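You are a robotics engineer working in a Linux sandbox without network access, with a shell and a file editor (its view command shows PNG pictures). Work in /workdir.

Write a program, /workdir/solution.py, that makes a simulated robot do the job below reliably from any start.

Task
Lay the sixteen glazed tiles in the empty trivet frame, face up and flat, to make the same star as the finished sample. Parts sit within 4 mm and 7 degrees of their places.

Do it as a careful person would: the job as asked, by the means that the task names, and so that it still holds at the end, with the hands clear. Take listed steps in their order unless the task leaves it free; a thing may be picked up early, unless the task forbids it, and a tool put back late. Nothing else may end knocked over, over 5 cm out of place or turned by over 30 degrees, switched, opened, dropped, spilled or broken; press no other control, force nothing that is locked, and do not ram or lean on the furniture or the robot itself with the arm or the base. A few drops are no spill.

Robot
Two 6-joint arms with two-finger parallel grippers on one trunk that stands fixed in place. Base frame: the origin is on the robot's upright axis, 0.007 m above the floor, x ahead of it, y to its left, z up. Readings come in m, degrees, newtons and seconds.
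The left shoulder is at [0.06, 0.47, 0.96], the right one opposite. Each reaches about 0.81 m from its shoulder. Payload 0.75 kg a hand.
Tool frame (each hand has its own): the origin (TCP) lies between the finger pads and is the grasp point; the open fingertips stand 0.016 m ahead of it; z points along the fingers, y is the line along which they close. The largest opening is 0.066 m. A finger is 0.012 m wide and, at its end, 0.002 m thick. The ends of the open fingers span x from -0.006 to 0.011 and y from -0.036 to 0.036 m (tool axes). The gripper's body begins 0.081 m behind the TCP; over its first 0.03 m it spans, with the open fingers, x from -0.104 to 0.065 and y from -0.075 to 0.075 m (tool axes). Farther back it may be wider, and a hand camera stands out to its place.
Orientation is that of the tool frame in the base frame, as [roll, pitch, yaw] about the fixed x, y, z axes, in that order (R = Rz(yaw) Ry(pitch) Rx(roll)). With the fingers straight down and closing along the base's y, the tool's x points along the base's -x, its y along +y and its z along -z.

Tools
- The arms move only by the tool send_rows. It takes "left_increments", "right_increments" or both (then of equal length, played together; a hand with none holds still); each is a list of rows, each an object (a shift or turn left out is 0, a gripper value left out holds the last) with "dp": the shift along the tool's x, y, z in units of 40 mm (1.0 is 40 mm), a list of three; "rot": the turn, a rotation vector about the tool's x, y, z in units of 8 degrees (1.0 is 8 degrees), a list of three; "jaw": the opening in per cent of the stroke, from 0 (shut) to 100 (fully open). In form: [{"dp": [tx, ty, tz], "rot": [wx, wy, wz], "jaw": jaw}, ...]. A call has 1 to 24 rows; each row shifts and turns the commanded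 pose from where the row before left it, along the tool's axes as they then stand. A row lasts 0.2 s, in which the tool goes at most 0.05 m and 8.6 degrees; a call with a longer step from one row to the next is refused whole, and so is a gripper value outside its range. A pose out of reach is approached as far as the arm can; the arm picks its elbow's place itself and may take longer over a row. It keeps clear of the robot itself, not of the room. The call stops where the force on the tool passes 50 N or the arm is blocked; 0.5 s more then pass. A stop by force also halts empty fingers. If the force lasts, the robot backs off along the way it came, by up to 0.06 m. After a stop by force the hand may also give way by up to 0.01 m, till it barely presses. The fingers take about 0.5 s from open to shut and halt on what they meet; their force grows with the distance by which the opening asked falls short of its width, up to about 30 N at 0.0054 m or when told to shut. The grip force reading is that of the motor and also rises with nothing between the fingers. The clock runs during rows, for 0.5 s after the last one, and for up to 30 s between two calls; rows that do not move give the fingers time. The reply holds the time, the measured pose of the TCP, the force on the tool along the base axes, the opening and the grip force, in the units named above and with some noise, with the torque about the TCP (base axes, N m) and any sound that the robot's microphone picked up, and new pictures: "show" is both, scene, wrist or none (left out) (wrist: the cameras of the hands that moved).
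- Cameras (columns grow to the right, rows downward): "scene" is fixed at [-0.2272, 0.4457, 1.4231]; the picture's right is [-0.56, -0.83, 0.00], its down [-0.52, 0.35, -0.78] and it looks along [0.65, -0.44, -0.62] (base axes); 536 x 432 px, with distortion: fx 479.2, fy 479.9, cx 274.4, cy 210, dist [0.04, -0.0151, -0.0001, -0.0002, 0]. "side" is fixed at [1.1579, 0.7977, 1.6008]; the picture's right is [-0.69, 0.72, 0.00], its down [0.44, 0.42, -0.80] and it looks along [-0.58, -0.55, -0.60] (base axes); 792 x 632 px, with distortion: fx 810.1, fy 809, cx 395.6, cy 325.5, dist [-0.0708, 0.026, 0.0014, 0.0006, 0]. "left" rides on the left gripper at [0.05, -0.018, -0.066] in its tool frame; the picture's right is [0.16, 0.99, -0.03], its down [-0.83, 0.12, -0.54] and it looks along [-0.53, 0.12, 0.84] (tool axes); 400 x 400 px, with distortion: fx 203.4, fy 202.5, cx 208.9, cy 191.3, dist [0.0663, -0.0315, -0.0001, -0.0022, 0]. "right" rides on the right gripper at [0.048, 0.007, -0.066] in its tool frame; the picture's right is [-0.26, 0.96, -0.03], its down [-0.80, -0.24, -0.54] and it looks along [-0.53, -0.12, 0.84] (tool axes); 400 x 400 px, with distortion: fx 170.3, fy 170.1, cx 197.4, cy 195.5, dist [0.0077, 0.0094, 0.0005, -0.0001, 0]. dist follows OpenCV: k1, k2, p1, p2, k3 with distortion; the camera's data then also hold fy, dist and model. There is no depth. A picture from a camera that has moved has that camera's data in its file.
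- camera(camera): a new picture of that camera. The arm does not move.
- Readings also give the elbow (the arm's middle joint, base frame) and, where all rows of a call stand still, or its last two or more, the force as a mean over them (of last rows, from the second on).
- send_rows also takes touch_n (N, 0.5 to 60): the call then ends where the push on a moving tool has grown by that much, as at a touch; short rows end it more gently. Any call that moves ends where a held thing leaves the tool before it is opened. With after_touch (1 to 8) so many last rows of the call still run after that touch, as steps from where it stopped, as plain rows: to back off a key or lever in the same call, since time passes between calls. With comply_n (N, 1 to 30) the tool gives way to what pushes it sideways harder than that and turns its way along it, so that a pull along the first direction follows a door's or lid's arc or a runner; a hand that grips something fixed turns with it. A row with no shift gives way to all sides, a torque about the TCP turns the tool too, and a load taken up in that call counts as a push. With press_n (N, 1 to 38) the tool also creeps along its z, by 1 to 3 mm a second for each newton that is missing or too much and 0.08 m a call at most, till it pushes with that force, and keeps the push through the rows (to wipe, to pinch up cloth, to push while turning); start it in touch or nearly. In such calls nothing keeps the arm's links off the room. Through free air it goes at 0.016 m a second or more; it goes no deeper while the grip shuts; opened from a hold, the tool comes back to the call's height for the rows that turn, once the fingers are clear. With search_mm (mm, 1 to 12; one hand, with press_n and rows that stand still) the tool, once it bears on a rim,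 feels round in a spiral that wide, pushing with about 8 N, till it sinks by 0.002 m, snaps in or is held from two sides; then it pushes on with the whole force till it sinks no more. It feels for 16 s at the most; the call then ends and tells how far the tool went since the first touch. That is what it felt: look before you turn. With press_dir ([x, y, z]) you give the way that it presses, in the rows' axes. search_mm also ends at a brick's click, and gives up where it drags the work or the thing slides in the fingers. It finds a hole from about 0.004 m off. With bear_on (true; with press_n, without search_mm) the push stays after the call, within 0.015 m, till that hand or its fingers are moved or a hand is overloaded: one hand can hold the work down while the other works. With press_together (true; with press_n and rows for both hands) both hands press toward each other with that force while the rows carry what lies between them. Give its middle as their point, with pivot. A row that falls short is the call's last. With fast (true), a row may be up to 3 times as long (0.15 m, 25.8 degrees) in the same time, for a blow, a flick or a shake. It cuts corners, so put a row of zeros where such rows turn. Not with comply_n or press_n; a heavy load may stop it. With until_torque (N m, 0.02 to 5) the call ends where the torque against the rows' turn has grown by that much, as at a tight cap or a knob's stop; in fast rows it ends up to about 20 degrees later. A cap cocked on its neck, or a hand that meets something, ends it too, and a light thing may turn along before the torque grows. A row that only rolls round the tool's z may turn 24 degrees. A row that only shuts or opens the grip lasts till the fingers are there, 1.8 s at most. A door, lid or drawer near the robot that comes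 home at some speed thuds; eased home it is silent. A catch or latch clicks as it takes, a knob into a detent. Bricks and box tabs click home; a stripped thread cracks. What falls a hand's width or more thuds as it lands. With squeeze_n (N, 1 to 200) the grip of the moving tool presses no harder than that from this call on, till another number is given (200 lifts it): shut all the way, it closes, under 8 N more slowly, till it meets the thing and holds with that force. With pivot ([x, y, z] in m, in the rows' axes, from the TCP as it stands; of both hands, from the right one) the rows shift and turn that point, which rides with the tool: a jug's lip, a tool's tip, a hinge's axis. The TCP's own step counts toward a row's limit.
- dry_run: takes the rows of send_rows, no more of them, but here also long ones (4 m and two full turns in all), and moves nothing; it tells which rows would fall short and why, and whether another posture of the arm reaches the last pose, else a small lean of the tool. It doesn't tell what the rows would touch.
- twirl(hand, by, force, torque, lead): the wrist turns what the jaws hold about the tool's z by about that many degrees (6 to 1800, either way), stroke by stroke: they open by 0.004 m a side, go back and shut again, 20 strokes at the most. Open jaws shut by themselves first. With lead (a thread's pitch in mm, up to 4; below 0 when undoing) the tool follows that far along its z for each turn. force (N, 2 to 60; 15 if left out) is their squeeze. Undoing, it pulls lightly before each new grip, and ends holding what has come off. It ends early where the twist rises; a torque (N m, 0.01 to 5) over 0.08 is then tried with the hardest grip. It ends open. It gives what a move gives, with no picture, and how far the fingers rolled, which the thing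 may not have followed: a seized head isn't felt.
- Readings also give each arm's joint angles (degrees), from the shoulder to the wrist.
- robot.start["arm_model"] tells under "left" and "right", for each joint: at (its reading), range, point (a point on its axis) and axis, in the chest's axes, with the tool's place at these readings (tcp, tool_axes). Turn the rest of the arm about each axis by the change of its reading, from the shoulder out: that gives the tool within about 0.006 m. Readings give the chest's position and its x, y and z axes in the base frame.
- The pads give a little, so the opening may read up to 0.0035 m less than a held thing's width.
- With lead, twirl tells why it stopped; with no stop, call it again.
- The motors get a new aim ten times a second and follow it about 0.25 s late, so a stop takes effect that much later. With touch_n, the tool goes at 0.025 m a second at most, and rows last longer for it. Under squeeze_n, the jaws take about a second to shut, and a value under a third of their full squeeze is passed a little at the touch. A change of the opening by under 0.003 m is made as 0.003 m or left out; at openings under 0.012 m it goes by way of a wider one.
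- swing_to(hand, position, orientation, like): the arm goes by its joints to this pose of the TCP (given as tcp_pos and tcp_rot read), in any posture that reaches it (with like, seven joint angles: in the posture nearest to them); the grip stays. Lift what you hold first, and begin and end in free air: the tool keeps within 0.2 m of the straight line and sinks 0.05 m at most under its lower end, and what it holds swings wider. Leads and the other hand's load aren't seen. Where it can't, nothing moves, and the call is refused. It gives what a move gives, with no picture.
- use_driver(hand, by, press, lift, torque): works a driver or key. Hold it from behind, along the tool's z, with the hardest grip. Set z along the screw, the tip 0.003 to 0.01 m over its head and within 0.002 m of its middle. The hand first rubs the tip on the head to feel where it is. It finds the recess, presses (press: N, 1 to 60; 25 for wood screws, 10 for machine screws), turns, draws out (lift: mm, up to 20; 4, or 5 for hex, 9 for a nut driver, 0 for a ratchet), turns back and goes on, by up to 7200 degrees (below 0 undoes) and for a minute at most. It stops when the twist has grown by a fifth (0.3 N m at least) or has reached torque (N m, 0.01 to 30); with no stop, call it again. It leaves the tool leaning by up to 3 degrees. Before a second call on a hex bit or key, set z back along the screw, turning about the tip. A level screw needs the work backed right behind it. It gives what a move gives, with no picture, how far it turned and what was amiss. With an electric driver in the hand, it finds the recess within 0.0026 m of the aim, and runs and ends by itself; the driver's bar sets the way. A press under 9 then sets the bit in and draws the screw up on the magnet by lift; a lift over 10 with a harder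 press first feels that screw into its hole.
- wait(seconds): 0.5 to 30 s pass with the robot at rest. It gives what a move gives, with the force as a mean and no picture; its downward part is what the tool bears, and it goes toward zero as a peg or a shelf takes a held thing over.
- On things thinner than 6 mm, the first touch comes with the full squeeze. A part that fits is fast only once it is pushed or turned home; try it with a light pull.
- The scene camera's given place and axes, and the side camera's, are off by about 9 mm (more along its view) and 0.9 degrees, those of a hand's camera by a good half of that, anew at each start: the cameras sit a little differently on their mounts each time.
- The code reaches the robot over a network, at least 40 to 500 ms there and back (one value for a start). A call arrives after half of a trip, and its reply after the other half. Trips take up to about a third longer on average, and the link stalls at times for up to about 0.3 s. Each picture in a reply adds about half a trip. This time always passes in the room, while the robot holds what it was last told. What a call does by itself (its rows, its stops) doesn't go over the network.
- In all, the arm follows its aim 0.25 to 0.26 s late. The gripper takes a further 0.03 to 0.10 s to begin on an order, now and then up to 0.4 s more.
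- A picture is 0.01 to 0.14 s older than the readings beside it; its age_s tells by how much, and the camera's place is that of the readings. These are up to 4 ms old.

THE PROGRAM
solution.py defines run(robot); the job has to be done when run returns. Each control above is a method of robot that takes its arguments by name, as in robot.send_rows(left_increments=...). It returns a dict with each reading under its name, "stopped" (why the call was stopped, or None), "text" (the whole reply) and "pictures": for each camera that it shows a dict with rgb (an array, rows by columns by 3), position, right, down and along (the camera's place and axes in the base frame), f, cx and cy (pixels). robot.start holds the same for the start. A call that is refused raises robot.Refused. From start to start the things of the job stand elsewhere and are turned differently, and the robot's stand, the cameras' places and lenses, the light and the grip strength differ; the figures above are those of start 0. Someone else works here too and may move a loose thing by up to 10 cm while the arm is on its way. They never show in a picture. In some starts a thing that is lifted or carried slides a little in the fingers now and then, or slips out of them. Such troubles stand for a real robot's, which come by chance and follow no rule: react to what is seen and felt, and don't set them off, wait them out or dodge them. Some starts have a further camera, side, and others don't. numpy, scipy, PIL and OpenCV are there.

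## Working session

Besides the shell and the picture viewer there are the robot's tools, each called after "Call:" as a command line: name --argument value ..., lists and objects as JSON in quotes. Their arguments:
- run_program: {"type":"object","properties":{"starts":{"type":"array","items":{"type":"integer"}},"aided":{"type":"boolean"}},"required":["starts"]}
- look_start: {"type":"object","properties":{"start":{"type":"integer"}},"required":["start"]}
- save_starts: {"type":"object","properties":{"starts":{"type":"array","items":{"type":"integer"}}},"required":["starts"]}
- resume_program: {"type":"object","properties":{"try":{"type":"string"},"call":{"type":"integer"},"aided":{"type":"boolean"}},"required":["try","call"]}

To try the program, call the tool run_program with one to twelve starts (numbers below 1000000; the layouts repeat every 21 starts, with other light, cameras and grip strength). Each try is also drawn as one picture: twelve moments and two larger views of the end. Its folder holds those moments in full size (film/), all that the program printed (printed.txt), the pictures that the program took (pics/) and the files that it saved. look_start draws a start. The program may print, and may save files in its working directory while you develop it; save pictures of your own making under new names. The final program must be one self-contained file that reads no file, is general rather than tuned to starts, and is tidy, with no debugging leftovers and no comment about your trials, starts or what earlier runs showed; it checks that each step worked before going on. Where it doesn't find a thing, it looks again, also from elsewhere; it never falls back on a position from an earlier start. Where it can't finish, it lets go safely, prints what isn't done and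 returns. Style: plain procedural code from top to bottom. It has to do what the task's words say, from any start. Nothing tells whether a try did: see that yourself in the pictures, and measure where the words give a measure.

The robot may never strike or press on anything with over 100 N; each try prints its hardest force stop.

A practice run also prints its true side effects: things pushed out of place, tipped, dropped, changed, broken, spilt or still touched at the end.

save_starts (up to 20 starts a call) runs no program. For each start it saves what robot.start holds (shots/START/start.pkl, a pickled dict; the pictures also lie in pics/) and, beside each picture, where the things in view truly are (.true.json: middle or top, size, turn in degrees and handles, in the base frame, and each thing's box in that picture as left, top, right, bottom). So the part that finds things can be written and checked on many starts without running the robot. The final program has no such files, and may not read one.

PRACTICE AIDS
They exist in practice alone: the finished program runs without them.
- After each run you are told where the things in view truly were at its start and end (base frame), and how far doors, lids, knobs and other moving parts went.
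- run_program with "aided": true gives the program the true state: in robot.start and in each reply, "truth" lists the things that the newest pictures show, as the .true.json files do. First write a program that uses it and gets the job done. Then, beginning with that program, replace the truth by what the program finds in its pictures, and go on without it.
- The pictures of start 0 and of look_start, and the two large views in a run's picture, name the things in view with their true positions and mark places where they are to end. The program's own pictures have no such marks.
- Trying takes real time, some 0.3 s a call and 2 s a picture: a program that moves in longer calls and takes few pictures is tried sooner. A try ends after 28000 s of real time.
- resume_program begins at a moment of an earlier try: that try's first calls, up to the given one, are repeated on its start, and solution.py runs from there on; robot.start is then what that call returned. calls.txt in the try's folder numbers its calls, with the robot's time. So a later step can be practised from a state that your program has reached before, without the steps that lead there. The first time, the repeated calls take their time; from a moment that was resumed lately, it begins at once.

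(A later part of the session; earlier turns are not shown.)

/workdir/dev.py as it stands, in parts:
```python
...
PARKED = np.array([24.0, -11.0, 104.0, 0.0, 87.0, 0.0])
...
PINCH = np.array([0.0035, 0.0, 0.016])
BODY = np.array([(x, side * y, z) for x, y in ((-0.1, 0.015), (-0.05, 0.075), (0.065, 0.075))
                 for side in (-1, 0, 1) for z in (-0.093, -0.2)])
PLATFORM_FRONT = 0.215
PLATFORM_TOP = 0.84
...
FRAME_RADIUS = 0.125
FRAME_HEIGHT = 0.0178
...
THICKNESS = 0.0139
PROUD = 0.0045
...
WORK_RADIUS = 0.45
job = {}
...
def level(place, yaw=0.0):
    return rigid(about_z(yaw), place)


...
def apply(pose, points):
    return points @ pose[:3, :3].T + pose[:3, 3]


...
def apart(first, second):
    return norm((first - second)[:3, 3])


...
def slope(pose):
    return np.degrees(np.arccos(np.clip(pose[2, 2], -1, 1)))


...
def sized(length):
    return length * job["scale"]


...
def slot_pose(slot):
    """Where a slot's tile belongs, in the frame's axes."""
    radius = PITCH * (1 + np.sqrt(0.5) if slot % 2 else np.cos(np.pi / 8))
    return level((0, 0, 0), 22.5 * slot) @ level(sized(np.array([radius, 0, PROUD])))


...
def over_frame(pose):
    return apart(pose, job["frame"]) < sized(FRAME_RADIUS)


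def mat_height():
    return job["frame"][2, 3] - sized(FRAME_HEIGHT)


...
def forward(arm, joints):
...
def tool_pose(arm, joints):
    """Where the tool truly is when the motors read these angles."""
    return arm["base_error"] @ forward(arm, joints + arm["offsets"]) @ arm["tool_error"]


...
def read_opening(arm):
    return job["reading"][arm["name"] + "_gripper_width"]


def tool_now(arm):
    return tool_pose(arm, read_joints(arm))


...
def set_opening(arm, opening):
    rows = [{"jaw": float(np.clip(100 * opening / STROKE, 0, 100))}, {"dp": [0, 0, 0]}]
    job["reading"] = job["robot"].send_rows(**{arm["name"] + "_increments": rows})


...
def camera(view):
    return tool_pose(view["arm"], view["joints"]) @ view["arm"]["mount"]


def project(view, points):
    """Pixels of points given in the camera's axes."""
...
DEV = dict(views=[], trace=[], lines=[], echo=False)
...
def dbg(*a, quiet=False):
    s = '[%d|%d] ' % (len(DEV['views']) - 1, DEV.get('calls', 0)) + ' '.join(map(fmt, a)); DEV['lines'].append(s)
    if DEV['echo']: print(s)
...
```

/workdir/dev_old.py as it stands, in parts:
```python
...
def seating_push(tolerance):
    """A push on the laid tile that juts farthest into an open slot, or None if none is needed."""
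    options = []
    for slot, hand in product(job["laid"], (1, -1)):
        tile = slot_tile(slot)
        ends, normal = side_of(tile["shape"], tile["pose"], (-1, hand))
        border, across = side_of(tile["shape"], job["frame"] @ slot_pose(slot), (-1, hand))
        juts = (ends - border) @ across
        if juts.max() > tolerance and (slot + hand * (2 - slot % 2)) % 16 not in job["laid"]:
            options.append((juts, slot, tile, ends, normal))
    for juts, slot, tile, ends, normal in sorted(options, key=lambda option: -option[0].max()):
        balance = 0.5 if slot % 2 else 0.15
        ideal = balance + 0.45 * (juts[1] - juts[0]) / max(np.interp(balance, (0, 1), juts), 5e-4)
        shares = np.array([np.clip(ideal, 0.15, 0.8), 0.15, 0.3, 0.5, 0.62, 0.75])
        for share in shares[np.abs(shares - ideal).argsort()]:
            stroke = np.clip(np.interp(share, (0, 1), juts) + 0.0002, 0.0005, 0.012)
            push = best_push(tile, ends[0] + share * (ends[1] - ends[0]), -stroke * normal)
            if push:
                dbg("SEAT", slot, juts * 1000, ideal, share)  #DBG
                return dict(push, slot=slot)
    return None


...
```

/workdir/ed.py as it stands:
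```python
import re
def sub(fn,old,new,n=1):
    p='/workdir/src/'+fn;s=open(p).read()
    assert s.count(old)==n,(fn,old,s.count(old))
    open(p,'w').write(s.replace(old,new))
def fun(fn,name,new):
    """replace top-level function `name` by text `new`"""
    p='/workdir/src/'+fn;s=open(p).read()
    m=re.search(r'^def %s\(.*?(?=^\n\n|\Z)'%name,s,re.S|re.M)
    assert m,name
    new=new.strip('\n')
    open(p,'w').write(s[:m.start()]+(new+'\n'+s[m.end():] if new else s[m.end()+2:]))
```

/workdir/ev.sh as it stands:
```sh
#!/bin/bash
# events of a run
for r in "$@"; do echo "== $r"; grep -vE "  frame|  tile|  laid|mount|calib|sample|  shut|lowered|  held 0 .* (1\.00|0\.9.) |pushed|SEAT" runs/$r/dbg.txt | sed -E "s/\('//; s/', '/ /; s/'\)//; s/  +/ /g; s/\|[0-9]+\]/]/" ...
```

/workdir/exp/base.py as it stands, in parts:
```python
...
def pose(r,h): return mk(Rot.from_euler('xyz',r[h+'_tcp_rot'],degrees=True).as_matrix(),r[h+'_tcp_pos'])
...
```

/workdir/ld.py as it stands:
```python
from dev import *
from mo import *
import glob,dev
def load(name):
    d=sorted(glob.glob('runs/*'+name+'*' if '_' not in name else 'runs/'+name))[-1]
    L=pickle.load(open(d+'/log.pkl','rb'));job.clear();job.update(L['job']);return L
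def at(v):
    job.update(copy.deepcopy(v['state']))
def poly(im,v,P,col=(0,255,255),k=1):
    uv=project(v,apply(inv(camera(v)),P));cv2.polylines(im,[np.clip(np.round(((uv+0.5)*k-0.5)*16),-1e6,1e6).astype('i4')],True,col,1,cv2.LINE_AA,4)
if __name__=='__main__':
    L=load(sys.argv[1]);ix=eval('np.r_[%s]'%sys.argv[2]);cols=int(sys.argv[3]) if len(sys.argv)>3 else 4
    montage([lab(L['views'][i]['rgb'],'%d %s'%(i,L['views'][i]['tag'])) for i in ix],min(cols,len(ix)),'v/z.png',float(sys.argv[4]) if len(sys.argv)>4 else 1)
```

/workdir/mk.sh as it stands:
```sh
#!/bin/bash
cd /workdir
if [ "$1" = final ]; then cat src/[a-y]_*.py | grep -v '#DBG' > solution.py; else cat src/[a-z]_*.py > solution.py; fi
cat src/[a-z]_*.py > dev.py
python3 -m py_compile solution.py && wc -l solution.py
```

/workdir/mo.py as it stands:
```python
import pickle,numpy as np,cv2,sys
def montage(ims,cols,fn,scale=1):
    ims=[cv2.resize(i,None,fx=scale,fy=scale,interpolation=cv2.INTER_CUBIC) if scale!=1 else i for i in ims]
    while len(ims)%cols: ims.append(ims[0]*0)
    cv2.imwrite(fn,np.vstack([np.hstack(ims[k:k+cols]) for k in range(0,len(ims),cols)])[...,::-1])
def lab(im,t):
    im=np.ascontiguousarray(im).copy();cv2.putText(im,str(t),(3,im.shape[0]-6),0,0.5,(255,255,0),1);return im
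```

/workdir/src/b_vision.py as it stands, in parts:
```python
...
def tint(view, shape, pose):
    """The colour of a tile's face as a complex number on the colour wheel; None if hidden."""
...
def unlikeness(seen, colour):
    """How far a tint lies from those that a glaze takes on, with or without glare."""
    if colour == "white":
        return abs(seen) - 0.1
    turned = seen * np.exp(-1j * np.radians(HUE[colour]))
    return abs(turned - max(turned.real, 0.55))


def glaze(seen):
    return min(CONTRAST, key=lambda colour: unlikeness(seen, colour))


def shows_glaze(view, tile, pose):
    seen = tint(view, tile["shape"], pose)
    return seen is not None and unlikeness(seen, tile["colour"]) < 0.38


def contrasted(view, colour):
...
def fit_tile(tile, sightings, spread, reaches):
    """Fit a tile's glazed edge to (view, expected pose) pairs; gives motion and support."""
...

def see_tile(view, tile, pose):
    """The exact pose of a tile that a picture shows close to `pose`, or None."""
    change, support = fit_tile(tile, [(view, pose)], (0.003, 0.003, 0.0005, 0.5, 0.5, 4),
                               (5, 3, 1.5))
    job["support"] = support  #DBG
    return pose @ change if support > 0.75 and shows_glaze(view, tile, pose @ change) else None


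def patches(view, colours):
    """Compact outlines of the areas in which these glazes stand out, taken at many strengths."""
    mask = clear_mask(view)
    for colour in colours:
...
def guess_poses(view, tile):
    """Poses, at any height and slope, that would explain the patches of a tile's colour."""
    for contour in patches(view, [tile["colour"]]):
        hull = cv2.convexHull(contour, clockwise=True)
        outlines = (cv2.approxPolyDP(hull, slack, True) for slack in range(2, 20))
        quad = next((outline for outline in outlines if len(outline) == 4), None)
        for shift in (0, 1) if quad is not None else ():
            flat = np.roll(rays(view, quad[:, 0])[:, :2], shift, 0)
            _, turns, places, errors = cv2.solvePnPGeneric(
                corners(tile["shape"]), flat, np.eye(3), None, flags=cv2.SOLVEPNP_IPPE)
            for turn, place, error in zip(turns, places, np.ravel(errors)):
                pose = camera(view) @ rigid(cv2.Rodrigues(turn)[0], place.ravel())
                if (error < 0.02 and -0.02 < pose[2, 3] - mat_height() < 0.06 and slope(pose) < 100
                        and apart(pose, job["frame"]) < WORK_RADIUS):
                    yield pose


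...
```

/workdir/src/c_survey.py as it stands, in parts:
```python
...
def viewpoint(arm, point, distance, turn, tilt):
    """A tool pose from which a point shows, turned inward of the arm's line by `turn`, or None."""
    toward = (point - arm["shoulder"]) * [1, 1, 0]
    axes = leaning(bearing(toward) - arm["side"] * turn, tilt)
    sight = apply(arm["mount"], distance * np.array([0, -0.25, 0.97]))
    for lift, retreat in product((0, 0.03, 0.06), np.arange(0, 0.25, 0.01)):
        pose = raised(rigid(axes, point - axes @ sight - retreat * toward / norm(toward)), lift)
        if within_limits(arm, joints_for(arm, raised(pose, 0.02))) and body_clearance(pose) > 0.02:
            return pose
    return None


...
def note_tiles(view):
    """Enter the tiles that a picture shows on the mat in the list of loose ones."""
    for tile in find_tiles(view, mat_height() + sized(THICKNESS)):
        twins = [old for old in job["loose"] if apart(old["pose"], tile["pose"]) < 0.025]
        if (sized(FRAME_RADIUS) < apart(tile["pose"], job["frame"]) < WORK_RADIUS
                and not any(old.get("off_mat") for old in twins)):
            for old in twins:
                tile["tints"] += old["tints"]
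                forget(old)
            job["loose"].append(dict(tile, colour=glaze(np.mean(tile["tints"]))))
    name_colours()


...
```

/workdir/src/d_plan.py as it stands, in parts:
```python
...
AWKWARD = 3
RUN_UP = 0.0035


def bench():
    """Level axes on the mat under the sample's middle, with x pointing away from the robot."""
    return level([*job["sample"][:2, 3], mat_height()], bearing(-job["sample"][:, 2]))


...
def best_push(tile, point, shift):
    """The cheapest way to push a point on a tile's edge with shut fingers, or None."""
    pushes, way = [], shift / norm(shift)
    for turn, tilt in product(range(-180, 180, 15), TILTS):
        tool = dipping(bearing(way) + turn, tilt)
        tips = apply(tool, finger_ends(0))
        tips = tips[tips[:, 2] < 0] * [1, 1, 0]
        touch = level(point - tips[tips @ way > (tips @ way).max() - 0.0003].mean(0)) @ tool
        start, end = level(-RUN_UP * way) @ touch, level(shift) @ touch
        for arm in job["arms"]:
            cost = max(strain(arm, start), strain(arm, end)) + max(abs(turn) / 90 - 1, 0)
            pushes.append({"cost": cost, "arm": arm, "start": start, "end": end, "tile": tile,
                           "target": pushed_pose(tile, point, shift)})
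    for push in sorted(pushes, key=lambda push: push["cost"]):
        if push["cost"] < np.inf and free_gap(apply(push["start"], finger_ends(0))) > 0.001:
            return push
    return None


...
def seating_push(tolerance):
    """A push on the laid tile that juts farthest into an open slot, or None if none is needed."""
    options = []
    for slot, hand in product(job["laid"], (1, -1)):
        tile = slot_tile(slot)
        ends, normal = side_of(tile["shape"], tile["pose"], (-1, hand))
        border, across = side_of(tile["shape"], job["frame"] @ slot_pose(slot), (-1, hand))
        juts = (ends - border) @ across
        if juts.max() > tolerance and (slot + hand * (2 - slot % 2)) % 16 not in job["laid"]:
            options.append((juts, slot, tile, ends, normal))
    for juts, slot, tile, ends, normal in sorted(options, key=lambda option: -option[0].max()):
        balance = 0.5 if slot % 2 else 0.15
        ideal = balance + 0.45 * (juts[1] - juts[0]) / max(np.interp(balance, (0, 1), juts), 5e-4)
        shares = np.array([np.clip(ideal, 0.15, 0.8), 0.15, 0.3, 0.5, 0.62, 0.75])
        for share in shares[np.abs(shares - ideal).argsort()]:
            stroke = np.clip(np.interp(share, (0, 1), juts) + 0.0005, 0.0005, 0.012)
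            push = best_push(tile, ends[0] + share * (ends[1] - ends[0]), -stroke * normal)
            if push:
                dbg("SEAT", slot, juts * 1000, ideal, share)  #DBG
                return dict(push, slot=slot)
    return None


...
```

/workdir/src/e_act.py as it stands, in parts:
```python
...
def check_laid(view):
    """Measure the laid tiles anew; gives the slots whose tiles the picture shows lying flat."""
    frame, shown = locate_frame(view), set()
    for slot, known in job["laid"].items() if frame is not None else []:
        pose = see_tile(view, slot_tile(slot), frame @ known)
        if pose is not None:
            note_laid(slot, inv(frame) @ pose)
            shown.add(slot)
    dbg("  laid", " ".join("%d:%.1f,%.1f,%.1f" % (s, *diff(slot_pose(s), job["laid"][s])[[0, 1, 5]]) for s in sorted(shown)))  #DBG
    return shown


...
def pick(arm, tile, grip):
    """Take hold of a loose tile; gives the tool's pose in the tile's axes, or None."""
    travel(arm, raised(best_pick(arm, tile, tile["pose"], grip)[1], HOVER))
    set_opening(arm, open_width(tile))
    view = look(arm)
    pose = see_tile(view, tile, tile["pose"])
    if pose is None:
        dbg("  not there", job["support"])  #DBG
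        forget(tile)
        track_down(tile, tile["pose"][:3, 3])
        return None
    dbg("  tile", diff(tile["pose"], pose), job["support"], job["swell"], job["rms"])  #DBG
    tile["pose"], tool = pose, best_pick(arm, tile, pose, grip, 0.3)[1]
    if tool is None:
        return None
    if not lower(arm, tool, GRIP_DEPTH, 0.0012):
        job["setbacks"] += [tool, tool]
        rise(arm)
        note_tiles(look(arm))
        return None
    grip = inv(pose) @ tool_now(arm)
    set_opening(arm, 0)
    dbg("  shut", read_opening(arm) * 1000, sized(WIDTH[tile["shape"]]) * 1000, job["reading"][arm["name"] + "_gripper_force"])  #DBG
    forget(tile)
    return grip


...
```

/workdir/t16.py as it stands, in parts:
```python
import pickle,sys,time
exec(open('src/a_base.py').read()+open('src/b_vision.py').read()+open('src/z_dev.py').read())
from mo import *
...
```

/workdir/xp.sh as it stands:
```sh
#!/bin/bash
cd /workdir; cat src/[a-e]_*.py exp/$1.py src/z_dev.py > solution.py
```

```bash
cd /workdir && cat > e.py <<'EOF'
from ed import *
fun('b_vision.py','shows_glaze','''
def shows_glaze(view, tile, pose):
    seen, colour = tint(view, tile["shape"], pose), tile["colour"]
    return seen is not None and (glaze(seen) == colour or unlikeness(seen, colour) < 0.38)
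''')
fun('b_vision.py','see_tile','''
def see_tile(view, tile, pose):
    """The exact pose of a tile that a picture shows close to `pose`, or None."""
    for wide in [()] if over_frame(pose) else [(), (16, 9)]:
        change, support = fit_tile(tile, [(view, pose)], (0.003, 0.003, 0.0005, 0.5, 0.5, 4),
                                   (*wide, 5, 3, 1.5))
        job["support"] = support  #DBG
        if support > 0.75 and shows_glaze(view, tile, pose @ change):
            return pose @ change
    return None
''')
sub('b_vision.py','''                if (error < 0.02 and -0.02 < pose[2, 3] - mat_height() < 0.06 and slope(pose) < 100
                        and apart(pose, job["frame"]) < WORK_RADIUS):
''','''                if error < 0.02 and slope(pose) < 100 and in_work_area(pose):
''')
sub('c_survey.py','''        if (sized(FRAME_RADIUS) < apart(tile["pose"], job["frame"]) < WORK_RADIUS
''','''        if (in_work_area(tile["pose"]) and not over_frame(tile["pose"])
''')
fun('d_plan.py','body_clearance','''
def sample_gap(points):
    """How far points lie from the sample and its stand."""
    x, y, z = apply(inv(bench()), points).T
    return np.max([-x - 0.09 + 0.4 * z, np.abs(y) - 0.135, z - 0.26], 0)


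def in_work_area(pose):
    return (apart(pose, job["frame"]) < WORK_RADIUS and -0.02 < pose[2, 3] - mat_height() < 0.06
            and sample_gap(pose[:3, 3]) > 0)


def body_clearance(pose):
    """The gap between the gripper's body and the work, the sample or the robot's platform."""
    points = apply(pose, BODY)
    inside = norm(points[:, :2] - job["frame"][:2, 3], axis=1) < sized(FRAME_RADIUS) + 0.015
    gaps = [points[:, 2] - mat_height() - sized(np.where(inside, FRAME_HEIGHT + PROUD, THICKNESS)),
            np.maximum(points[:, 0] - PLATFORM_FRONT, points[:, 2] - PLATFORM_TOP),
            np.maximum(pose[0, 3] - PLATFORM_FRONT, pose[2, 3] - PLATFORM_TOP) - 0.035]
    if job["sample"] is not None:
        gaps.append(sample_gap(np.vstack([points, apply(pose, PINCH)])))
    return min(gap.min() for gap in gaps)
''')
sub('d_plan.py','juts) + 0.0005, 0.0005, 0.012)','juts) + 0.0002, 0.0005, 0.012)')
sub('d_plan.py','''        start, end = level(-RUN_UP * way) @ touch, level(shift) @ touch
''','''        give = SIDE_GIVE * min(abs(turn), 120) / 90
        start, end = level(-RUN_UP * way) @ touch, level(shift + give * way) @ touch
''')
sub('d_plan.py','RUN_UP = 0.0035\n','RUN_UP = 0.0035\nSIDE_GIVE = 0.0014\n')
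sub('e_act.py','''        dbg("  not there", job["support"])  #DBG
''','''        dbg("  not there", job["support"])  #DBG
        job["setbacks"].append(tool_now(arm))
''')
EOF
python3 e.py; ./mk.sh; cat > t53.py <<'EOF'
from ld import *
for d in sorted(glob.glob('runs/02[02]_*')):
    L=load(d[5:]);v=L['views'][27];at(v)
    print(d[9:],apply(inv(bench()),job['frame'][:3,3]),np.sort([sample_gap(t['pose'][:3,3]) for t in job['loose']])[:2]*1000,'own tiles',max(sample_gap((job['sample']@slot_pose(s))[:3,3]) for s in range(16))*1000, min((job['sample']@slot_pose(s))[2,3]-mat_height() for s in range(16)))
EOF
python3 t53.py
```

```text
1740 solution.py
start11 [-0.26 -0.01  0.02] [45.64 52.32] own tiles -15.474638751452636 0.07855391268454859
start12 [-0.25  0.01  0.02] [53.39 56.92] own tiles -13.788944457997236 0.08150596618198824
start13 [-0.3  -0.02  0.02] [64.15 67.59] own tiles -14.225717140962615 0.08007320072391622
start5 [-0.27 -0.    0.02] [47.48 55.17] own tiles -11.355882167565897 0.08331717446227549
start0 [-0.25 -0.01  0.02] [51.21 60.61] own tiles -14.077188849749158 0.08064004017253112
start1 [-0.28 -0.    0.02] [30.37 52.43] own tiles -7.051451537107519 0.08818109395838025
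start10 [-0.3   0.01  0.02] [60.38 64.91] own tiles -14.729858391784694 0.07938567639345828
start2 [-0.29 -0.01  0.02] [34.54 65.  ] own tiles -8.615338249626951 0.08655890151395196
start3 [-0.29 -0.01  0.02] [51.21 55.39] own tiles -15.23675219880108 0.07953044049617664
start6 [-0.29 -0.    0.02] [35.72 39.55] own tiles -12.938460524412902 0.08183075121399808
start8 [-0.26  0.    0.02] [32.77 56.2 ] own tiles -14.751375644589954 0.07994675081421798
start9 [-0.29 -0.01  0.02] [-26.42  46.71] own tiles -14.975360665449779 0.07962674990073426
```

```bash
cd /workdir && cat > exp/d1.py <<'EOF'
_carry=carry
_rng=None
def carry(arm,tile,pose):
    global _rng
    if _rng is None: _rng=np.random.default_rng(int(job['frame'][0,3]*1e6))
    if sys._getframe(1).f_code.co_name=='insert' and len(job['laid'])>=3 and apart(tool_now(arm),pose)>0.08 and DEV.get('drops',0)<6 and _rng.random()<0.45:
        way=(tool_now(arm)-pose)[:3,3]*[1,1,0];way*=_rng.uniform(0.004,0.06)/norm(way)
        if _carry(arm,tile,level(way)@pose):
            DEV['drops']=DEV.get('drops',0)+1
            dbg('TESTDROP',way*1000)
            set_opening(arm,read_opening(arm)+0.006);set_opening(arm,0)
            return False
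    return _carry(arm,tile,pose)
EOF
./xp.sh d1
```

```text
(no output)
```

Call:
run_program --starts '[14,16,17,18]' --aided true

```text
start 14: the program ran to its end; ended at 8911 s after 7876 calls; force stops 0; side effects: none; picture: runs/023_start14/film.png
truly, at the start (base frame, m): empty trivet frame middle [0.515, 0.012, 0.761], turned -82.0 degrees; green square tile middle [0.532, -0.177, 0.759], turned -98.0 degrees; red square tile middle [0.703, 0.234, 0.759], turned -105.0 degrees; green square tile middle [0.569, 0.26, 0.759], turned -66.0 degrees; yellow square tile middle [0.409, -0.253, 0.759], turned -38.0 degrees; green square tile middle [0.61, -0.174, 0.759], turned -135.0 degrees; red square tile middle [0.459, 0.19, 0.759], turned 157.0 degrees; green square tile middle [0.335, -0.238, 0.759], turned 57.0 degrees; yellow square tile middle [0.637, 0.251, 0.759], turned 130.0 degrees; blue diamond tile middle [0.37, -0.153, 0.759], turned 60.0 degrees; white diamond tile middle [0.615, 0.197, 0.759], turned -15.0 degrees; blue diamond tile middle [0.488, 0.285, 0.759], turned 156.0 degrees; white diamond tile middle [0.519, 0.186, 0.759], turned 111.0 degrees; blue diamond tile middle [0.59, -0.301, 0.759], turned 52.0 degrees; white diamond tile middle [0.458, -0.181, 0.759], turned -16.0 degrees; blue diamond tile middle [0.518, -0.256, 0.759], turned -94.0 degrees
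truly, at the end (base frame, m): empty trivet frame middle [0.551, -0.025, 0.761], turned -84.0 degrees; green square tile middle [0.588, -0.093, 0.767], turned -152.0 degrees; red square tile middle [0.625, -0.047, 0.767], turned -106.0 degrees; green square tile middle [0.619, 0.011, 0.767], turned -151.0 degrees; yellow square tile middle [0.529, -0.099, 0.767], turned 73.0 degrees; green square tile middle [0.513, 0.04, 0.767], turned -151.0 degrees; red square tile middle [0.478, -0.003, 0.767], turned 163.0 degrees; green square tile middle [0.483, -0.062, 0.767], turned -61.0 degrees; yellow square tile middle [0.573, 0.048, 0.767], turned 164.0 degrees; blue diamond tile middle [0.595, -0.022, 0.767], turned -171.0 degrees; white diamond tile middle [0.546, -0.003, 0.767], turned -82.0 degrees; blue diamond tile middle [0.344, 0.03, 0.757], turned -112.0 degrees; white diamond tile middle [0.586, -0.054, 0.767], turned 139.0 degrees; blue diamond tile middle [0.557, -0.067, 0.767], turned 90.0 degrees; white diamond tile middle [0.578, 0.006, 0.767], turned 57.0 degrees; blue diamond tile middle [0.506, -0.031, 0.767], turned 4.0 degrees
Not done, with 14 of the sixteen tiles laid: the remaining tiles cannot be found or reached.
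real 12541 s, cpu 284 s, 688 views

start 16: the program ran to its end; ended at 11445 s after 8595 calls; force stops 0; side effects: none; picture: runs/023_start16/film.png
truly, at the start (base frame, m): empty trivet frame middle [0.526, 0.007, 0.752], turned -72.0 degrees; green square tile middle [0.581, 0.314, 0.75], turned -119.0 degrees; red square tile middle [0.649, -0.163, 0.75], turned -73.0 degrees; green square tile middle [0.44, 0.198, 0.75], turned -67.0 degrees; yellow square tile middle [0.501, 0.289, 0.75], turned -134.0 degrees; green square tile middle [0.663, 0.288, 0.75], turned -41.0 degrees; red square tile middle [0.568, -0.154, 0.75], turned 162.0 degrees; green square tile middle [0.493, -0.259, 0.75], turned -128.0 degrees; yellow square tile middle [0.414, -0.218, 0.75], turned 87.0 degrees; blue diamond tile middle [0.42, 0.292, 0.75], turned 69.0 degrees; white diamond tile middle [0.585, -0.22, 0.75], turned -133.0 degrees; blue diamond tile middle [0.664, 0.216, 0.75], turned 138.0 degrees; white diamond tile middle [0.482, -0.152, 0.75], turned 111.0 degrees; blue diamond tile middle [0.678, -0.248, 0.75], turned 132.0 degrees; white diamond tile middle [0.509, 0.195, 0.75], turned 56.0 degrees; blue diamond tile middle [0.411, -0.129, 0.75], turned 142.0 degrees
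truly, at the end (base frame, m): empty trivet frame middle [0.495, 0.054, 0.752], turned -87.0 degrees; green square tile middle [0.432, 0.023, 0.758], turned -155.0 degrees; red square tile middle [0.564, 0.03, 0.758], turned -109.0 degrees; green square tile middle [0.464, 0.118, 0.758], turned 117.0 degrees; yellow square tile middle [0.519, 0.122, 0.758], turned -110.0 degrees; green square tile middle [0.561, 0.086, 0.758], turned -64.0 degrees; red square tile middle [0.428, 0.079, 0.758], turned 161.0 degrees; green square tile middle [0.527, -0.01, 0.758], turned -154.0 degrees; yellow square tile middle [0.474, -0.013, 0.758], turned 161.0 degrees; blue diamond tile middle [0.506, 0.029, 0.758], turned 23.0 degrees; white diamond tile middle [0.473, 0.029, 0.766], turned 46.0 degrees; blue diamond tile middle [0.493, 0.094, 0.758], turned 95.0 degrees; white diamond tile middle [0.289, 0.06, 0.74], turned 30.0 degrees; blue diamond tile middle [0.536, 0.058, 0.758], turned -177.0 degrees; white diamond tile middle [0.467, 0.081, 0.758], turned 141.0 degrees; blue diamond tile middle [0.457, 0.054, 0.758], turned 5.0 degrees
Not done, with 12 of the sixteen tiles laid: too many moves have failed.
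real 14157 s, cpu 628 s, 885 views

start 17: the program ran to its end; ended at 3192 s after 2217 calls; force stops 0; side effects: none; picture: runs/023_start17/film.png
truly, at the start (base frame, m): empty trivet frame middle [0.491, 0.051, 0.756], turned -82.0 degrees; green square tile middle [0.401, 0.26, 0.754], turned 75.0 degrees; red square tile middle [0.546, -0.123, 0.754], turned 71.0 degrees; green square tile middle [0.686, 0.284, 0.754], turned 104.0 degrees; yellow square tile middle [0.589, 0.305, 0.754], turned -98.0 degrees; green square tile middle [0.518, 0.299, 0.754], turned -23.0 degrees; red square tile middle [0.623, -0.149, 0.754], turned 95.0 degrees; green square tile middle [0.459, -0.219, 0.754], turned -23.0 degrees; yellow square tile middle [0.384, -0.188, 0.754], turned 38.0 degrees; blue diamond tile middle [0.422, 0.314, 0.754], turned -19.0 degrees; white diamond tile middle [0.598, 0.246, 0.754], turned -160.0 degrees; blue diamond tile middle [0.398, -0.107, 0.754], turned 43.0 degrees; white diamond tile middle [0.654, 0.204, 0.754], turned 52.0 degrees; blue diamond tile middle [0.476, -0.102, 0.754], turned -10.0 degrees; white diamond tile middle [0.511, 0.223, 0.754], turned -128.0 degrees; blue diamond tile middle [0.557, -0.202, 0.754], turned -11.0 degrees
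truly, at the end (base frame, m): empty trivet frame middle [0.493, 0.049, 0.756], turned -82.0 degrees; green square tile middle [0.553, 0.083, 0.762], turned -60.0 degrees; red square tile middle [0.561, 0.032, 0.762], turned 75.0 degrees; green square tile middle [0.433, 0.015, 0.762], turned 30.0 degrees; yellow square tile middle [0.511, 0.116, 0.762], turned -105.0 degrees; green square tile middle [0.459, 0.108, 0.762], turned -60.0 degrees; red square tile middle [0.427, 0.067, 0.762], turned -104.0 degrees; green square tile middle [0.527, -0.011, 0.762], turned -60.0 degrees; yellow square tile middle [0.475, -0.016, 0.762], turned 165.0 degrees; blue diamond tile middle [0.488, 0.086, 0.762], turned 98.0 degrees; white diamond tile middle [0.522, 0.027, 0.762], turned 144.0 degrees; blue diamond tile middle [0.498, 0.013, 0.762], turned -83.0 degrees; white diamond tile middle [0.518, 0.079, 0.762], turned 52.0 degrees; blue diamond tile middle [0.531, 0.055, 0.762], turned 6.0 degrees; white diamond tile middle [0.464, 0.072, 0.762], turned 143.0 degrees; blue diamond tile middle [0.456, 0.044, 0.762], turned 7.0 degrees
All sixteen tiles are laid.
real 3053 s, cpu 263 s, 315 views

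start 18: the program ran to its end; ended at 8459 s after 6218 calls; force stops 0; side effects: none; picture: runs/023_start18/film.png
truly, at the start (base frame, m): empty trivet frame middle [0.468, -0.047, 0.75], turned -65.0 degrees; green square tile middle [0.673, 0.179, 0.748], turned -164.0 degrees; red square tile middle [0.341, -0.275, 0.748], turned -34.0 degrees; green square tile middle [0.507, -0.221, 0.748], turned 84.0 degrees; yellow square tile middle [0.42, -0.298, 0.748], turned -48.0 degrees; green square tile middle [0.583, -0.254, 0.748], turned 151.0 degrees; red square tile middle [0.398, 0.137, 0.748], turned 63.0 degrees; green square tile middle [0.613, 0.19, 0.748], turned 108.0 degrees; yellow square tile middle [0.496, 0.229, 0.748], turned 64.0 degrees; blue diamond tile middle [0.41, -0.235, 0.748], turned 41.0 degrees; white diamond tile middle [0.563, 0.135, 0.748], turned 28.0 degrees; blue diamond tile middle [0.654, 0.079, 0.748], turned 109.0 degrees; white diamond tile middle [0.483, 0.13, 0.748], turned -49.0 degrees; blue diamond tile middle [0.572, -0.326, 0.748], turned -17.0 degrees; white diamond tile middle [0.441, 0.222, 0.748], turned 107.0 degrees; blue diamond tile middle [0.491, -0.298, 0.748], turned 39.0 degrees
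truly, at the end (base frame, m): empty trivet frame middle [0.47, -0.044, 0.75], turned -65.0 degrees; green square tile middle [0.515, 0.006, 0.755], turned 137.0 degrees; red square tile middle [0.538, -0.04, 0.755], turned -177.0 degrees; green square tile middle [0.52, -0.089, 0.755], turned 139.0 degrees; yellow square tile middle [0.472, -0.111, 0.755], turned 93.0 degrees; green square tile middle [0.424, -0.093, 0.755], turned 138.0 degrees; red square tile middle [0.403, -0.047, 0.755], turned -87.0 degrees; green square tile middle [0.42, 0.001, 0.755], turned 138.0 degrees; yellow square tile middle [0.465, 0.023, 0.755], turned -87.0 degrees; blue diamond tile middle [0.483, -0.077, 0.755], turned -64.0 degrees; white diamond tile middle [0.337, -0.199, 0.748], turned -103.0 degrees; blue diamond tile middle [0.453, -0.01, 0.755], turned 115.0 degrees; white diamond tile middle [0.435, -0.031, 0.755], turned 161.0 degrees; blue diamond tile middle [0.499, -0.049, 0.755], turned 159.0 degrees; white diamond tile middle [0.483, -0.006, 0.755], turned -111.0 degrees; blue diamond tile middle [0.436, -0.058, 0.755], turned -153.0 degrees
Not done, with 13 of the sixteen tiles laid: too many moves have failed.
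real 10656 s, cpu 298 s, 563 views
```

```bash
cd /workdir && ./mk.sh && W=110 ./ev.sh 023_start17 | grep -vE "\] (in |held)" | sed -E 's/(stray [0-9]+ \[[^]]*\]).*/\1/' | sed -n '1,200p' | awk '/TESTDROP/{f=1} f' | head -90
```

```text
1740 solution.py
[59] TESTDROP [ 13.44 -16.08 -0. ]
[59] FAILED 0.00
[59] TRACK square red [0.44 0.05 0.81]
[62] stray 34 [ 0.99 1.26 44.25 5.53 20.37]
[64] PUSH left square yellow 3 0.17 tilt 12.00 [ 0.87 -0.87 0. 0. 0. -1.42]
[65] MOVE left square red slot 7 cost 0.42 tilt 12.00
[70] PUSH left square red 15 0.34 tilt 30.00 [0.95 0.95 0. 0. 0. 0.43]
[71] MOVE left square green slot 5 cost 0.31 tilt 12.00
[73] TESTDROP [ 9.4 30.3 -0. ]
[73] FAILED 0.00
[73] TRACK square green [0.47 0.13 0.81]
[76] stray 98 [ 1. 0.28 46.46 13.31 30.41]
[78] MOVE left square green slot 5 cost 0.31 tilt 18.00
[83] DRAG left diamond white 1.07 tilt 24.00 [-15.32 12.86 0. ]
[85] MOVE left diamond white slot 2 cost 0.92 tilt 30.00
[90] MOVE right diamond blue slot 0 cost 1.01 tilt 34.00
[92] TESTDROP [ -9.41 -26.77 -0. ]
[92] FAILED 0.00
[92] TRACK diamond blue [0.52 0.02 0.81]
[95] stray 64 [ 0.99 13.16 51.3 2.07 28.08]
[97] MOVE left diamond blue slot 0 cost 0.64 tilt 24.00
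[102] MOVE left diamond white slot 14 cost 0.58 tilt 24.00
[104] TESTDROP [ 2.57 6.57 -0. ]
[104] FAILED 0.00
[104] TRACK diamond white [0.52 0.03 0.81]
[107] stray 76
[109] SEARCH Counter({diamond white: 1})
[113] stray 72
[117] stray 62
[122] stray 52
[127] stray 75
[130] stray 83
[133] stray 53 [ 0.78 56.05 39.29 -11.67 -0.58]
[133] TRACK diamond white [ 0.39 -0.12 0.75]
[136] stray 75 [ 0.85 3.93 51.98 8.5 13.12]
[136] MOVE left diamond white slot None cost 20.23 tilt 18.00
[137] not there 0.22
[137] TRACK diamond white [0.52 0.09 0.76]
[140] stray 93
[140] SEARCH Counter({diamond white: 1})
[144] stray 87
[148] stray 71
[153] stray 54
[158] stray 82 [ 0.7 23.8 61.08 -22.67 6.01]
[158] TRACK diamond white [ 0.61 -0.23 0.75]
[161] stray 43
[164] stray 82
[167] stray 61 [ 0.76 59.11 39.4 -11.49 3.05]
[167] TRACK diamond white [ 0.39 -0.11 0.75]
[170] stray 74 [ 0.94 0.85 50.93 7.01 26.97]
[170] MOVE left diamond white slot 6 cost 8.36 tilt 12.00
[172] FAILED 0.00
[172] TRACK diamond white [0.51 0.07 0.81]
[175] stray 101
[177] PUSH left diamond blue 0 0.29 tilt 34.00 [ 0.76 1.83 0. 0. 0. -3.34]
[178] SEARCH Counter({diamond white: 1})
[182] stray 91
[186] stray 71
[191] stray 62
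[196] stray 73 [ 0.67 32.14 61.04 -22.76 4.97]
[196] TRACK diamond white [ 0.61 -0.23 0.75]
[199] stray 40
[202] stray 88
[205] stray 38 [ 0.62 94.33 51.52 22.93 -2.79]
[205] TRACK diamond white [0.52 0.23 0.74]
[208] stray 70
[208] MOVE left diamond blue slot 4 cost 0.30 tilt 12.00
[213] SEARCH Counter({diamond white: 1})
[217] stray 96 [ 0.65 68.74 51.76 6.95 11.91]
[217] TRACK diamond white [0.52 0.07 0.76]
[220] stray 92
[224] stray 64 [ 0.63 83.62 51.37 8.23 3.79]
[224] TRACK diamond white [0.51 0.08 0.75]
[227] stray 87
[232] stray 84
[237] stray 57
[240] stray 84
[243] stray 59
[243] MOVE left diamond white slot 6 cost 0.36 tilt 12.00
[248] SEARCH Counter({diamond white: 1})
[252] stray 36
[256] stray 61 [ 0.61 82.7 51.31 8.31 3.44]
[256] TRACK diamond white [0.51 0.08 0.75]
[259] stray 81
[264] stray 67
[269] stray 70 [ 0.7 33.5 61.05 -22.79 5.54]
[269] TRACK diamond white [ 0.61 -0.23 0.75]
[272] stray 47
[275] stray 105
[278] stray 73
```

```bash
cd /workdir && cat > t54.py <<'EOF'
from ld import *
import re
ims=[]
def crop(v,p,r=70,k=2.0):
    u=project(v,apply(inv(camera(v)),p));M=np.array([[k,0,(r-u[0])*k],[0,k,(r-u[1])*k]])
    return cv2.warpAffine(v['rgb'],M,(int(2*r*k),int(2*r*k)),flags=cv2.INTER_CUBIC)
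if __name__=='__main__':
  for r in sys.argv[1:]:
    L=load(r);lines=L['lines']
    for i,l in enumerate(lines):
        if 'TESTDROP' in l:
            n=int(l[1:l.index('|')]);tr=next(x for x in lines[i:] if 'TRACK' in x);st=next(x for x in lines[i:] if 'stray' in x)
            p=np.array(tr[tr.rindex('[')+1:-1].split(),float);v=L['views'][n+2];at(v);p[2]=job['frame'][2,3]
            m=re.search(r'stray \d+ \[([^]]*)\]',st);s='%.2f %.0f z%.0f'%tuple(np.array(m[1].split(),float)[[0,1,4]]) if m else 'none'
            ims.append(lab(crop(v,p),'%s %d %s %s'%(r[9:],n,tr.split("'")[3][0]+tr.split("'")[1][0],s)))
  montage(ims,6,'v/z.png',1)
EOF
python3 t54.py 023_start14 023_start16 023_start17 023_start18
```

```text
(no output)
```

View /workdir/v/z.png

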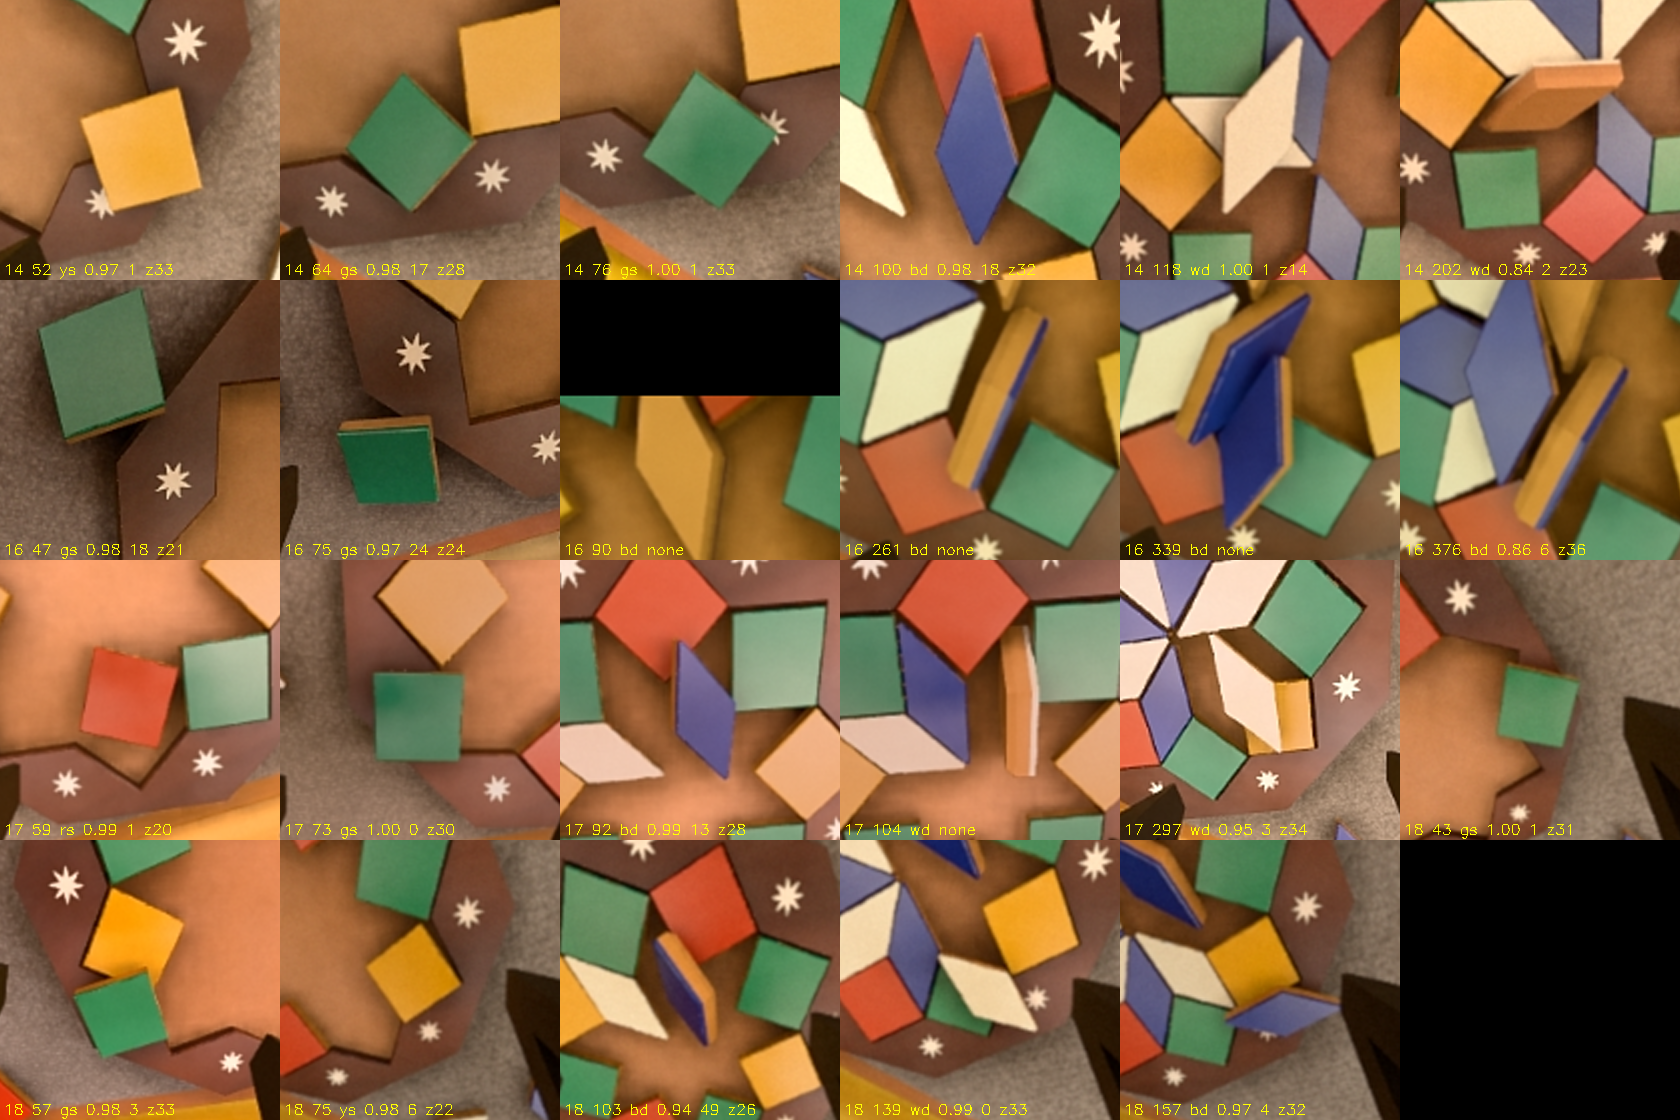

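```bash
cd /workdir && grep -H "HINDERED\|SOUND" runs/02[23]*/dbg.txt | cut -c1-170 | head -20; grep -l STOPPED runs/01*/dbg.txt;  cat > t55.py <<'EOF'
import glob,re,numpy as np
for d in sorted(glob.glob('runs/01[5-8]_*')+glob.glob('runs/02[023]_*')):
    k=0;out=[];n=0
    for l in open(d+'/dbg.txt'):
        if 'shut' in l: k=0;n+=1
        m=re.search(r'\[(\d+)\|.*held (\S+) \[([^]]*)\] (\S+)',l)
        if m and float(m[4])>.75:
            v=np.array(m[3].split(),float)
            if int(m[1])<130 and(np.linalg.norm(v[:3])>2.5 or abs(v[3:]).max()>5): out.append('%s/%d:%.1fmm,%.0fdeg'%(m[1],k,np.linalg.norm(v[:3]),abs(v[3:]).max()))
            k+=1
    print(d[5:],n,*out)
EOF
python3 t55.py
```

```text
runs/023_start16/dbg.txt:[123|967] HINDERED it found no way there; nothing moved [ 0.33 -0.35  1.05] [ 24. -11. 104.   0.  87.   0.]
runs/023_start16/dbg.txt:[201|1505] HINDERED it found no way there; nothing moved [ 0.33 -0.35  1.05] [ 24. -11. 104.   0.  87.   0.]
runs/023_start16/dbg.txt:[397|2669] HINDERED it found no way there; nothing moved [0.33 0.35 1.05] [ 24. -11. 104.   0.  87.   0.]
runs/023_start18/dbg.txt:[46|332] HINDERED it found no way there; nothing moved [ 0.33 -0.35  1.05] [ 24. -11. 104.   0.  87.   0.]
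runs/017_start11/dbg.txt
015_start7 16
016_start12 0
016_start13 0
016_start5 0
017_start11 16
017_start4 2
018_start15 17 99/0:3.2mm,7deg
018_start4 17
018_start5 5
020_start11 17
020_start12 18
020_start13 17
020_start5 18 91/0:1.5mm,6deg
022_start0 19
022_start1 16
022_start10 17
022_start2 16
022_start3 16
022_start6 19
022_start8 20 95/0:2.1mm,7deg
022_start9 16
023_start14 58
023_start16 58
023_start17 22
023_start18 54 82/0:1.0mm,5deg
```

```bash
cd /workdir && f(){ W=100 ./ev.sh $1 | grep -vE "\] (in |held)" | sed -E 's/(stray [0-9]+ \[[^]]*\]).*/\1/' | awk -v a=$2 -v b=$3 '{n=substr($1,2)+0} n>=a && n<=b'; }; f 023_start14 118 165; echo; f 023_start18 103 139
```

```text
[118] TESTDROP [-4.91 55.47 0. ]
[118] FAILED 0.00
[118] TRACK diamond white [0.54 0.03 0.82]
[121] stray 51 [ 1. 0.76 61.6 13.75 14.41]
[126] TRACK diamond white [0.55 0.04 0.77]
[129] stray 48
[129] SEARCH Counter({diamond white: 1})
[133] stray 56 [ 0.96 0.51 54.41 3.44 38.56]
[133] TRACK diamond white [0.54 0.03 0.79]
[136] stray 64
[140] stray 8
[145] stray 28 [ 0.92 0.94 54.45 3.36 38.42]
[145] TRACK diamond white [0.54 0.03 0.79]
[148] stray 59
[153] stray 14
[156] stray 25
[159] stray 20 [ 0.72 72.01 61. 12.79 27.16]
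[159] TRACK diamond white [0.61 0.13 0.78]
[162] stray 88 [ 0.95 0.45 54.45 3.31 37.63]
[162] MOVE left diamond white slot 14 cost 0.74 tilt 34.00

[103] TESTDROP [ 5.85 -23.38 0. ]
[103] FAILED 0.00
[103] TRACK diamond blue [ 0.5 -0.05 0.81]
[106] stray 46 [ 0.94 49.1 48.8 -4.46 25.84]
[108] PUSH right diamond white 4 0.21 tilt 18.00 [ 0.27 -0.66 0. 0. 0. 1.49]
[109] DRAG right diamond blue 0.90 tilt 24.00 [-30.64 -25.71 0. ]
[111] TRACK diamond blue [ 0.46 -0.07 0.77]
[114] stray 44 [ 0.88 69.17 49.02 -4.49 23.24]
[114] PUSH right diamond white 4 0.23 tilt 18.00 [ 0.52 1.25 0. 0. 0. -1.77]
[115] DRAG right diamond blue 1.51 tilt 18.00 [-37.59 -13.68 0. ]
[117] TRACK diamond blue [ 0.49 -0.04 0.76]
[120] stray 31 [ 0.85 73.05 49.05 -4.45 21.54]
[120] MOVE left diamond blue slot None cost 22.30 tilt 42.00
[122] MOVE left diamond blue slot 6 cost 0.58 tilt 24.00
[127] MOVE left diamond white slot 8 cost 0.79 tilt 12.00
[132] MOVE right diamond blue slot 10 cost 0.32 tilt 12.00
[137] MOVE right diamond white slot 12 cost 0.29 tilt 12.00
[139] TESTDROP [-23.38 -22.99 -0. ]
[139] FAILED 0.00
[139] TRACK diamond white [ 0.43 -0.1 0.81]
```

```bash
cd /workdir && cat > t56.py <<'EOF'
from ld import *
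for r,ns in (('023_start16',(123,201,397)),('023_start18',(46,))):
    L=load(r)
    for n in ns:
        v=L['views'][n];a=v['arm'];q=v['joints']
        P=np.array([forward(a,q+s*(PARKED-q))[:3,3] for s in np.linspace(0,1,11)])
        d=P[-1]-P[0];d/=norm(d)
        print(r,n,a['name'],v['tag'],q,P[0],'dev %.3f'%norm(np.cross(P-P[0],d),axis=1).max(),'sink %.3f'%(P[0,2]-P[:,2].min()))
# all parks in normal runs
S=[]
for d in sorted(glob.glob('runs/022_*')):
    L=load(d[5:]);V=L['views']
    for v,w in zip(V[25:],V[26:]):
        if v['arm']['name']!=w['arm']['name']:
            at(v);a=v['arm'];q=v['joints'];T=[tool_pose(a,q+s*(PARKED-q)) for s in np.linspace(0,1,21)]
            S.append((min(apply(t,PINCH)[2] for t in T)-mat_height(),min(body_clearance(t) for t in T),T[0][2,3]-min(t[2,3] for t in T)))
print(len(S),np.min(S,0)*1000,np.max(S,0)*1000)
EOF
python3 t56.py
```

```text
023_start16 123 right look_at [ 48.18   8.08 130.19 -77.82  13.24 -80.08] [ 0.38 -0.18  0.87] dev 0.087 sink 0.000
023_start16 201 right look_at [ 50.03   6.66 132.24 -81.02  13.59 -76.58] [ 0.36 -0.18  0.87] dev 0.088 sink 0.000
023_start16 397 left look_at [  49.82   29.63   99.6   -57.3    19.51 -110.94] [0.46 0.08 0.85] dev 0.080 sink 0.000
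023_start18 46 right look_at [  45.13   20.9   110.2   -58.04   15.79 -104.57] [ 0.46 -0.14  0.87] dev 0.075 sink 0.000
89 [33.64 24.85  0.  ] [126.18 144.37   0.  ]
```

```bash
cd /workdir && grep -B3 -A3 HINDERED runs/023_start18/dbg.txt | cut -c1-140; sed -n '326,338p' runs/023_start18/calls.txt | tr '\n' ';'; grep -B1 -A2 HINDERED runs/023_start16/dbg.txt | cut -c1-140; sed -n '964,972p' runs/023_start16/calls.txt| tr '\n' ';'; python3 - <<'EOF'
from ld import *
for r,ns in (('023_start16',(123,201,397)),('023_start18',(46,))):
    L=load(r)
    for n in ns: print([(L['views'][k]['arm']['name'][0],L['views'][k]['joints'].round(0)) for k in (n-1,n,n+1)])
EOF
```

```text
[46|332]   frame 5 0.04 [ 0.45  0.36  0.08  0.   -0.02 -0.06]
[46|332]   laid 1:-0.0,-0.7,0.2 3:-0.2,-0.4,-0.0 5:-0.4,-0.2,0.1
[46|332]   stray 94 [  1.     0.91  50.81 -12.83  30.83] [  1.     1.12  50.8  -12.83  30.69]
[46|332] HINDERED it found no way there; nothing moved [ 0.33 -0.35  1.05] [ 24. -11. 104.   0.  87.   0.]
[47|337]   frame 7 0.05 [-0.03 -0.03 -0.11 -0.01  0.01  0.  ]
[48|343]   frame 5 0.07 [ 0.03 -0.95  0.14  0.01  0.03 -0.03]
[48|343]   laid 1:-0.3,-0.5,-0.3 3:-0.2,-0.1,-0.3 5:-0.3,-0.2,-0.1
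326 455.9 s camera;327 457.6 s swing_to;328 459.1 s swing_to;329 460.4 s swing_to;330 462.2 s swing_to;331 463.6 s wait;332 464.1 s camera;333 471.2 s swing_to;334 472.7 s swing_to;335 474.3 s swing_to;336 475.7 s wait;337 476.1 s camera;338 479.4 s swing_to;[123|967] MOVE left ('diamond', 'white') slot 2 cost 0.94 tilt 34.00
[123|967] HINDERED it found no way there; nothing moved [ 0.33 -0.35  1.05] [ 24. -11. 104.   0.  87.   0.]
[123|971] SEARCH Counter({('diamond', 'blue'): 1})
[127|992]   stray 83
--
[201|1505] SEARCH Counter({('diamond', 'blue'): 1})
[201|1505] HINDERED it found no way there; nothing moved [ 0.33 -0.35  1.05] [ 24. -11. 104.   0.  87.   0.]
[204|1525]   stray 40
[208|1547]   stray 57
--
[397|2669]   stray 42
[397|2669] HINDERED it found no way there; nothing moved [0.33 0.35 1.05] [ 24. -11. 104.   0.  87.   0.]
[400|2689]   stray 13
[400|2689]   stray 82
964 1301.7 s swing_to;965 1303.4 s swing_to;966 1304.8 s wait;967 1305.1 s camera;968 1310.1 s wait;969 1311.2 s swing_to;970 1312.6 s wait;971 1315.2 s swing_to;972 1316.5 s swing_to;[('r', array([  40.,   28.,   84.,    4.,   60., -166.])), ('r', array([ 48.,   8., 130., -78.,  13., -80.])), ('l', array([ 20.,  38.,  61.,  19.,  69., 119.]))]
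[('r', array([  42.,   26.,   87.,    5.,   58., -166.])), ('r', array([ 50.,   7., 132., -81.,  14., -77.])), ('l', array([ 21.,  28.,  79.,   4.,  56., 158.]))]
[('l', array([  43.,   53.,   41.,   -6.,   80., -163.])), ('l', array([  50.,   30.,  100.,  -57.,   20., -111.])), ('r', array([ 18.,  33.,  68.,  14.,  60., 157.]))]
[('r', array([  38.,   47.,   50.,   -1.,   73., -164.])), ('r', array([  45.,   21.,  110.,  -58.,   16., -105.])), ('r', array([  50.,   26.,   64.,  -10.,   66., -154.]))]
```

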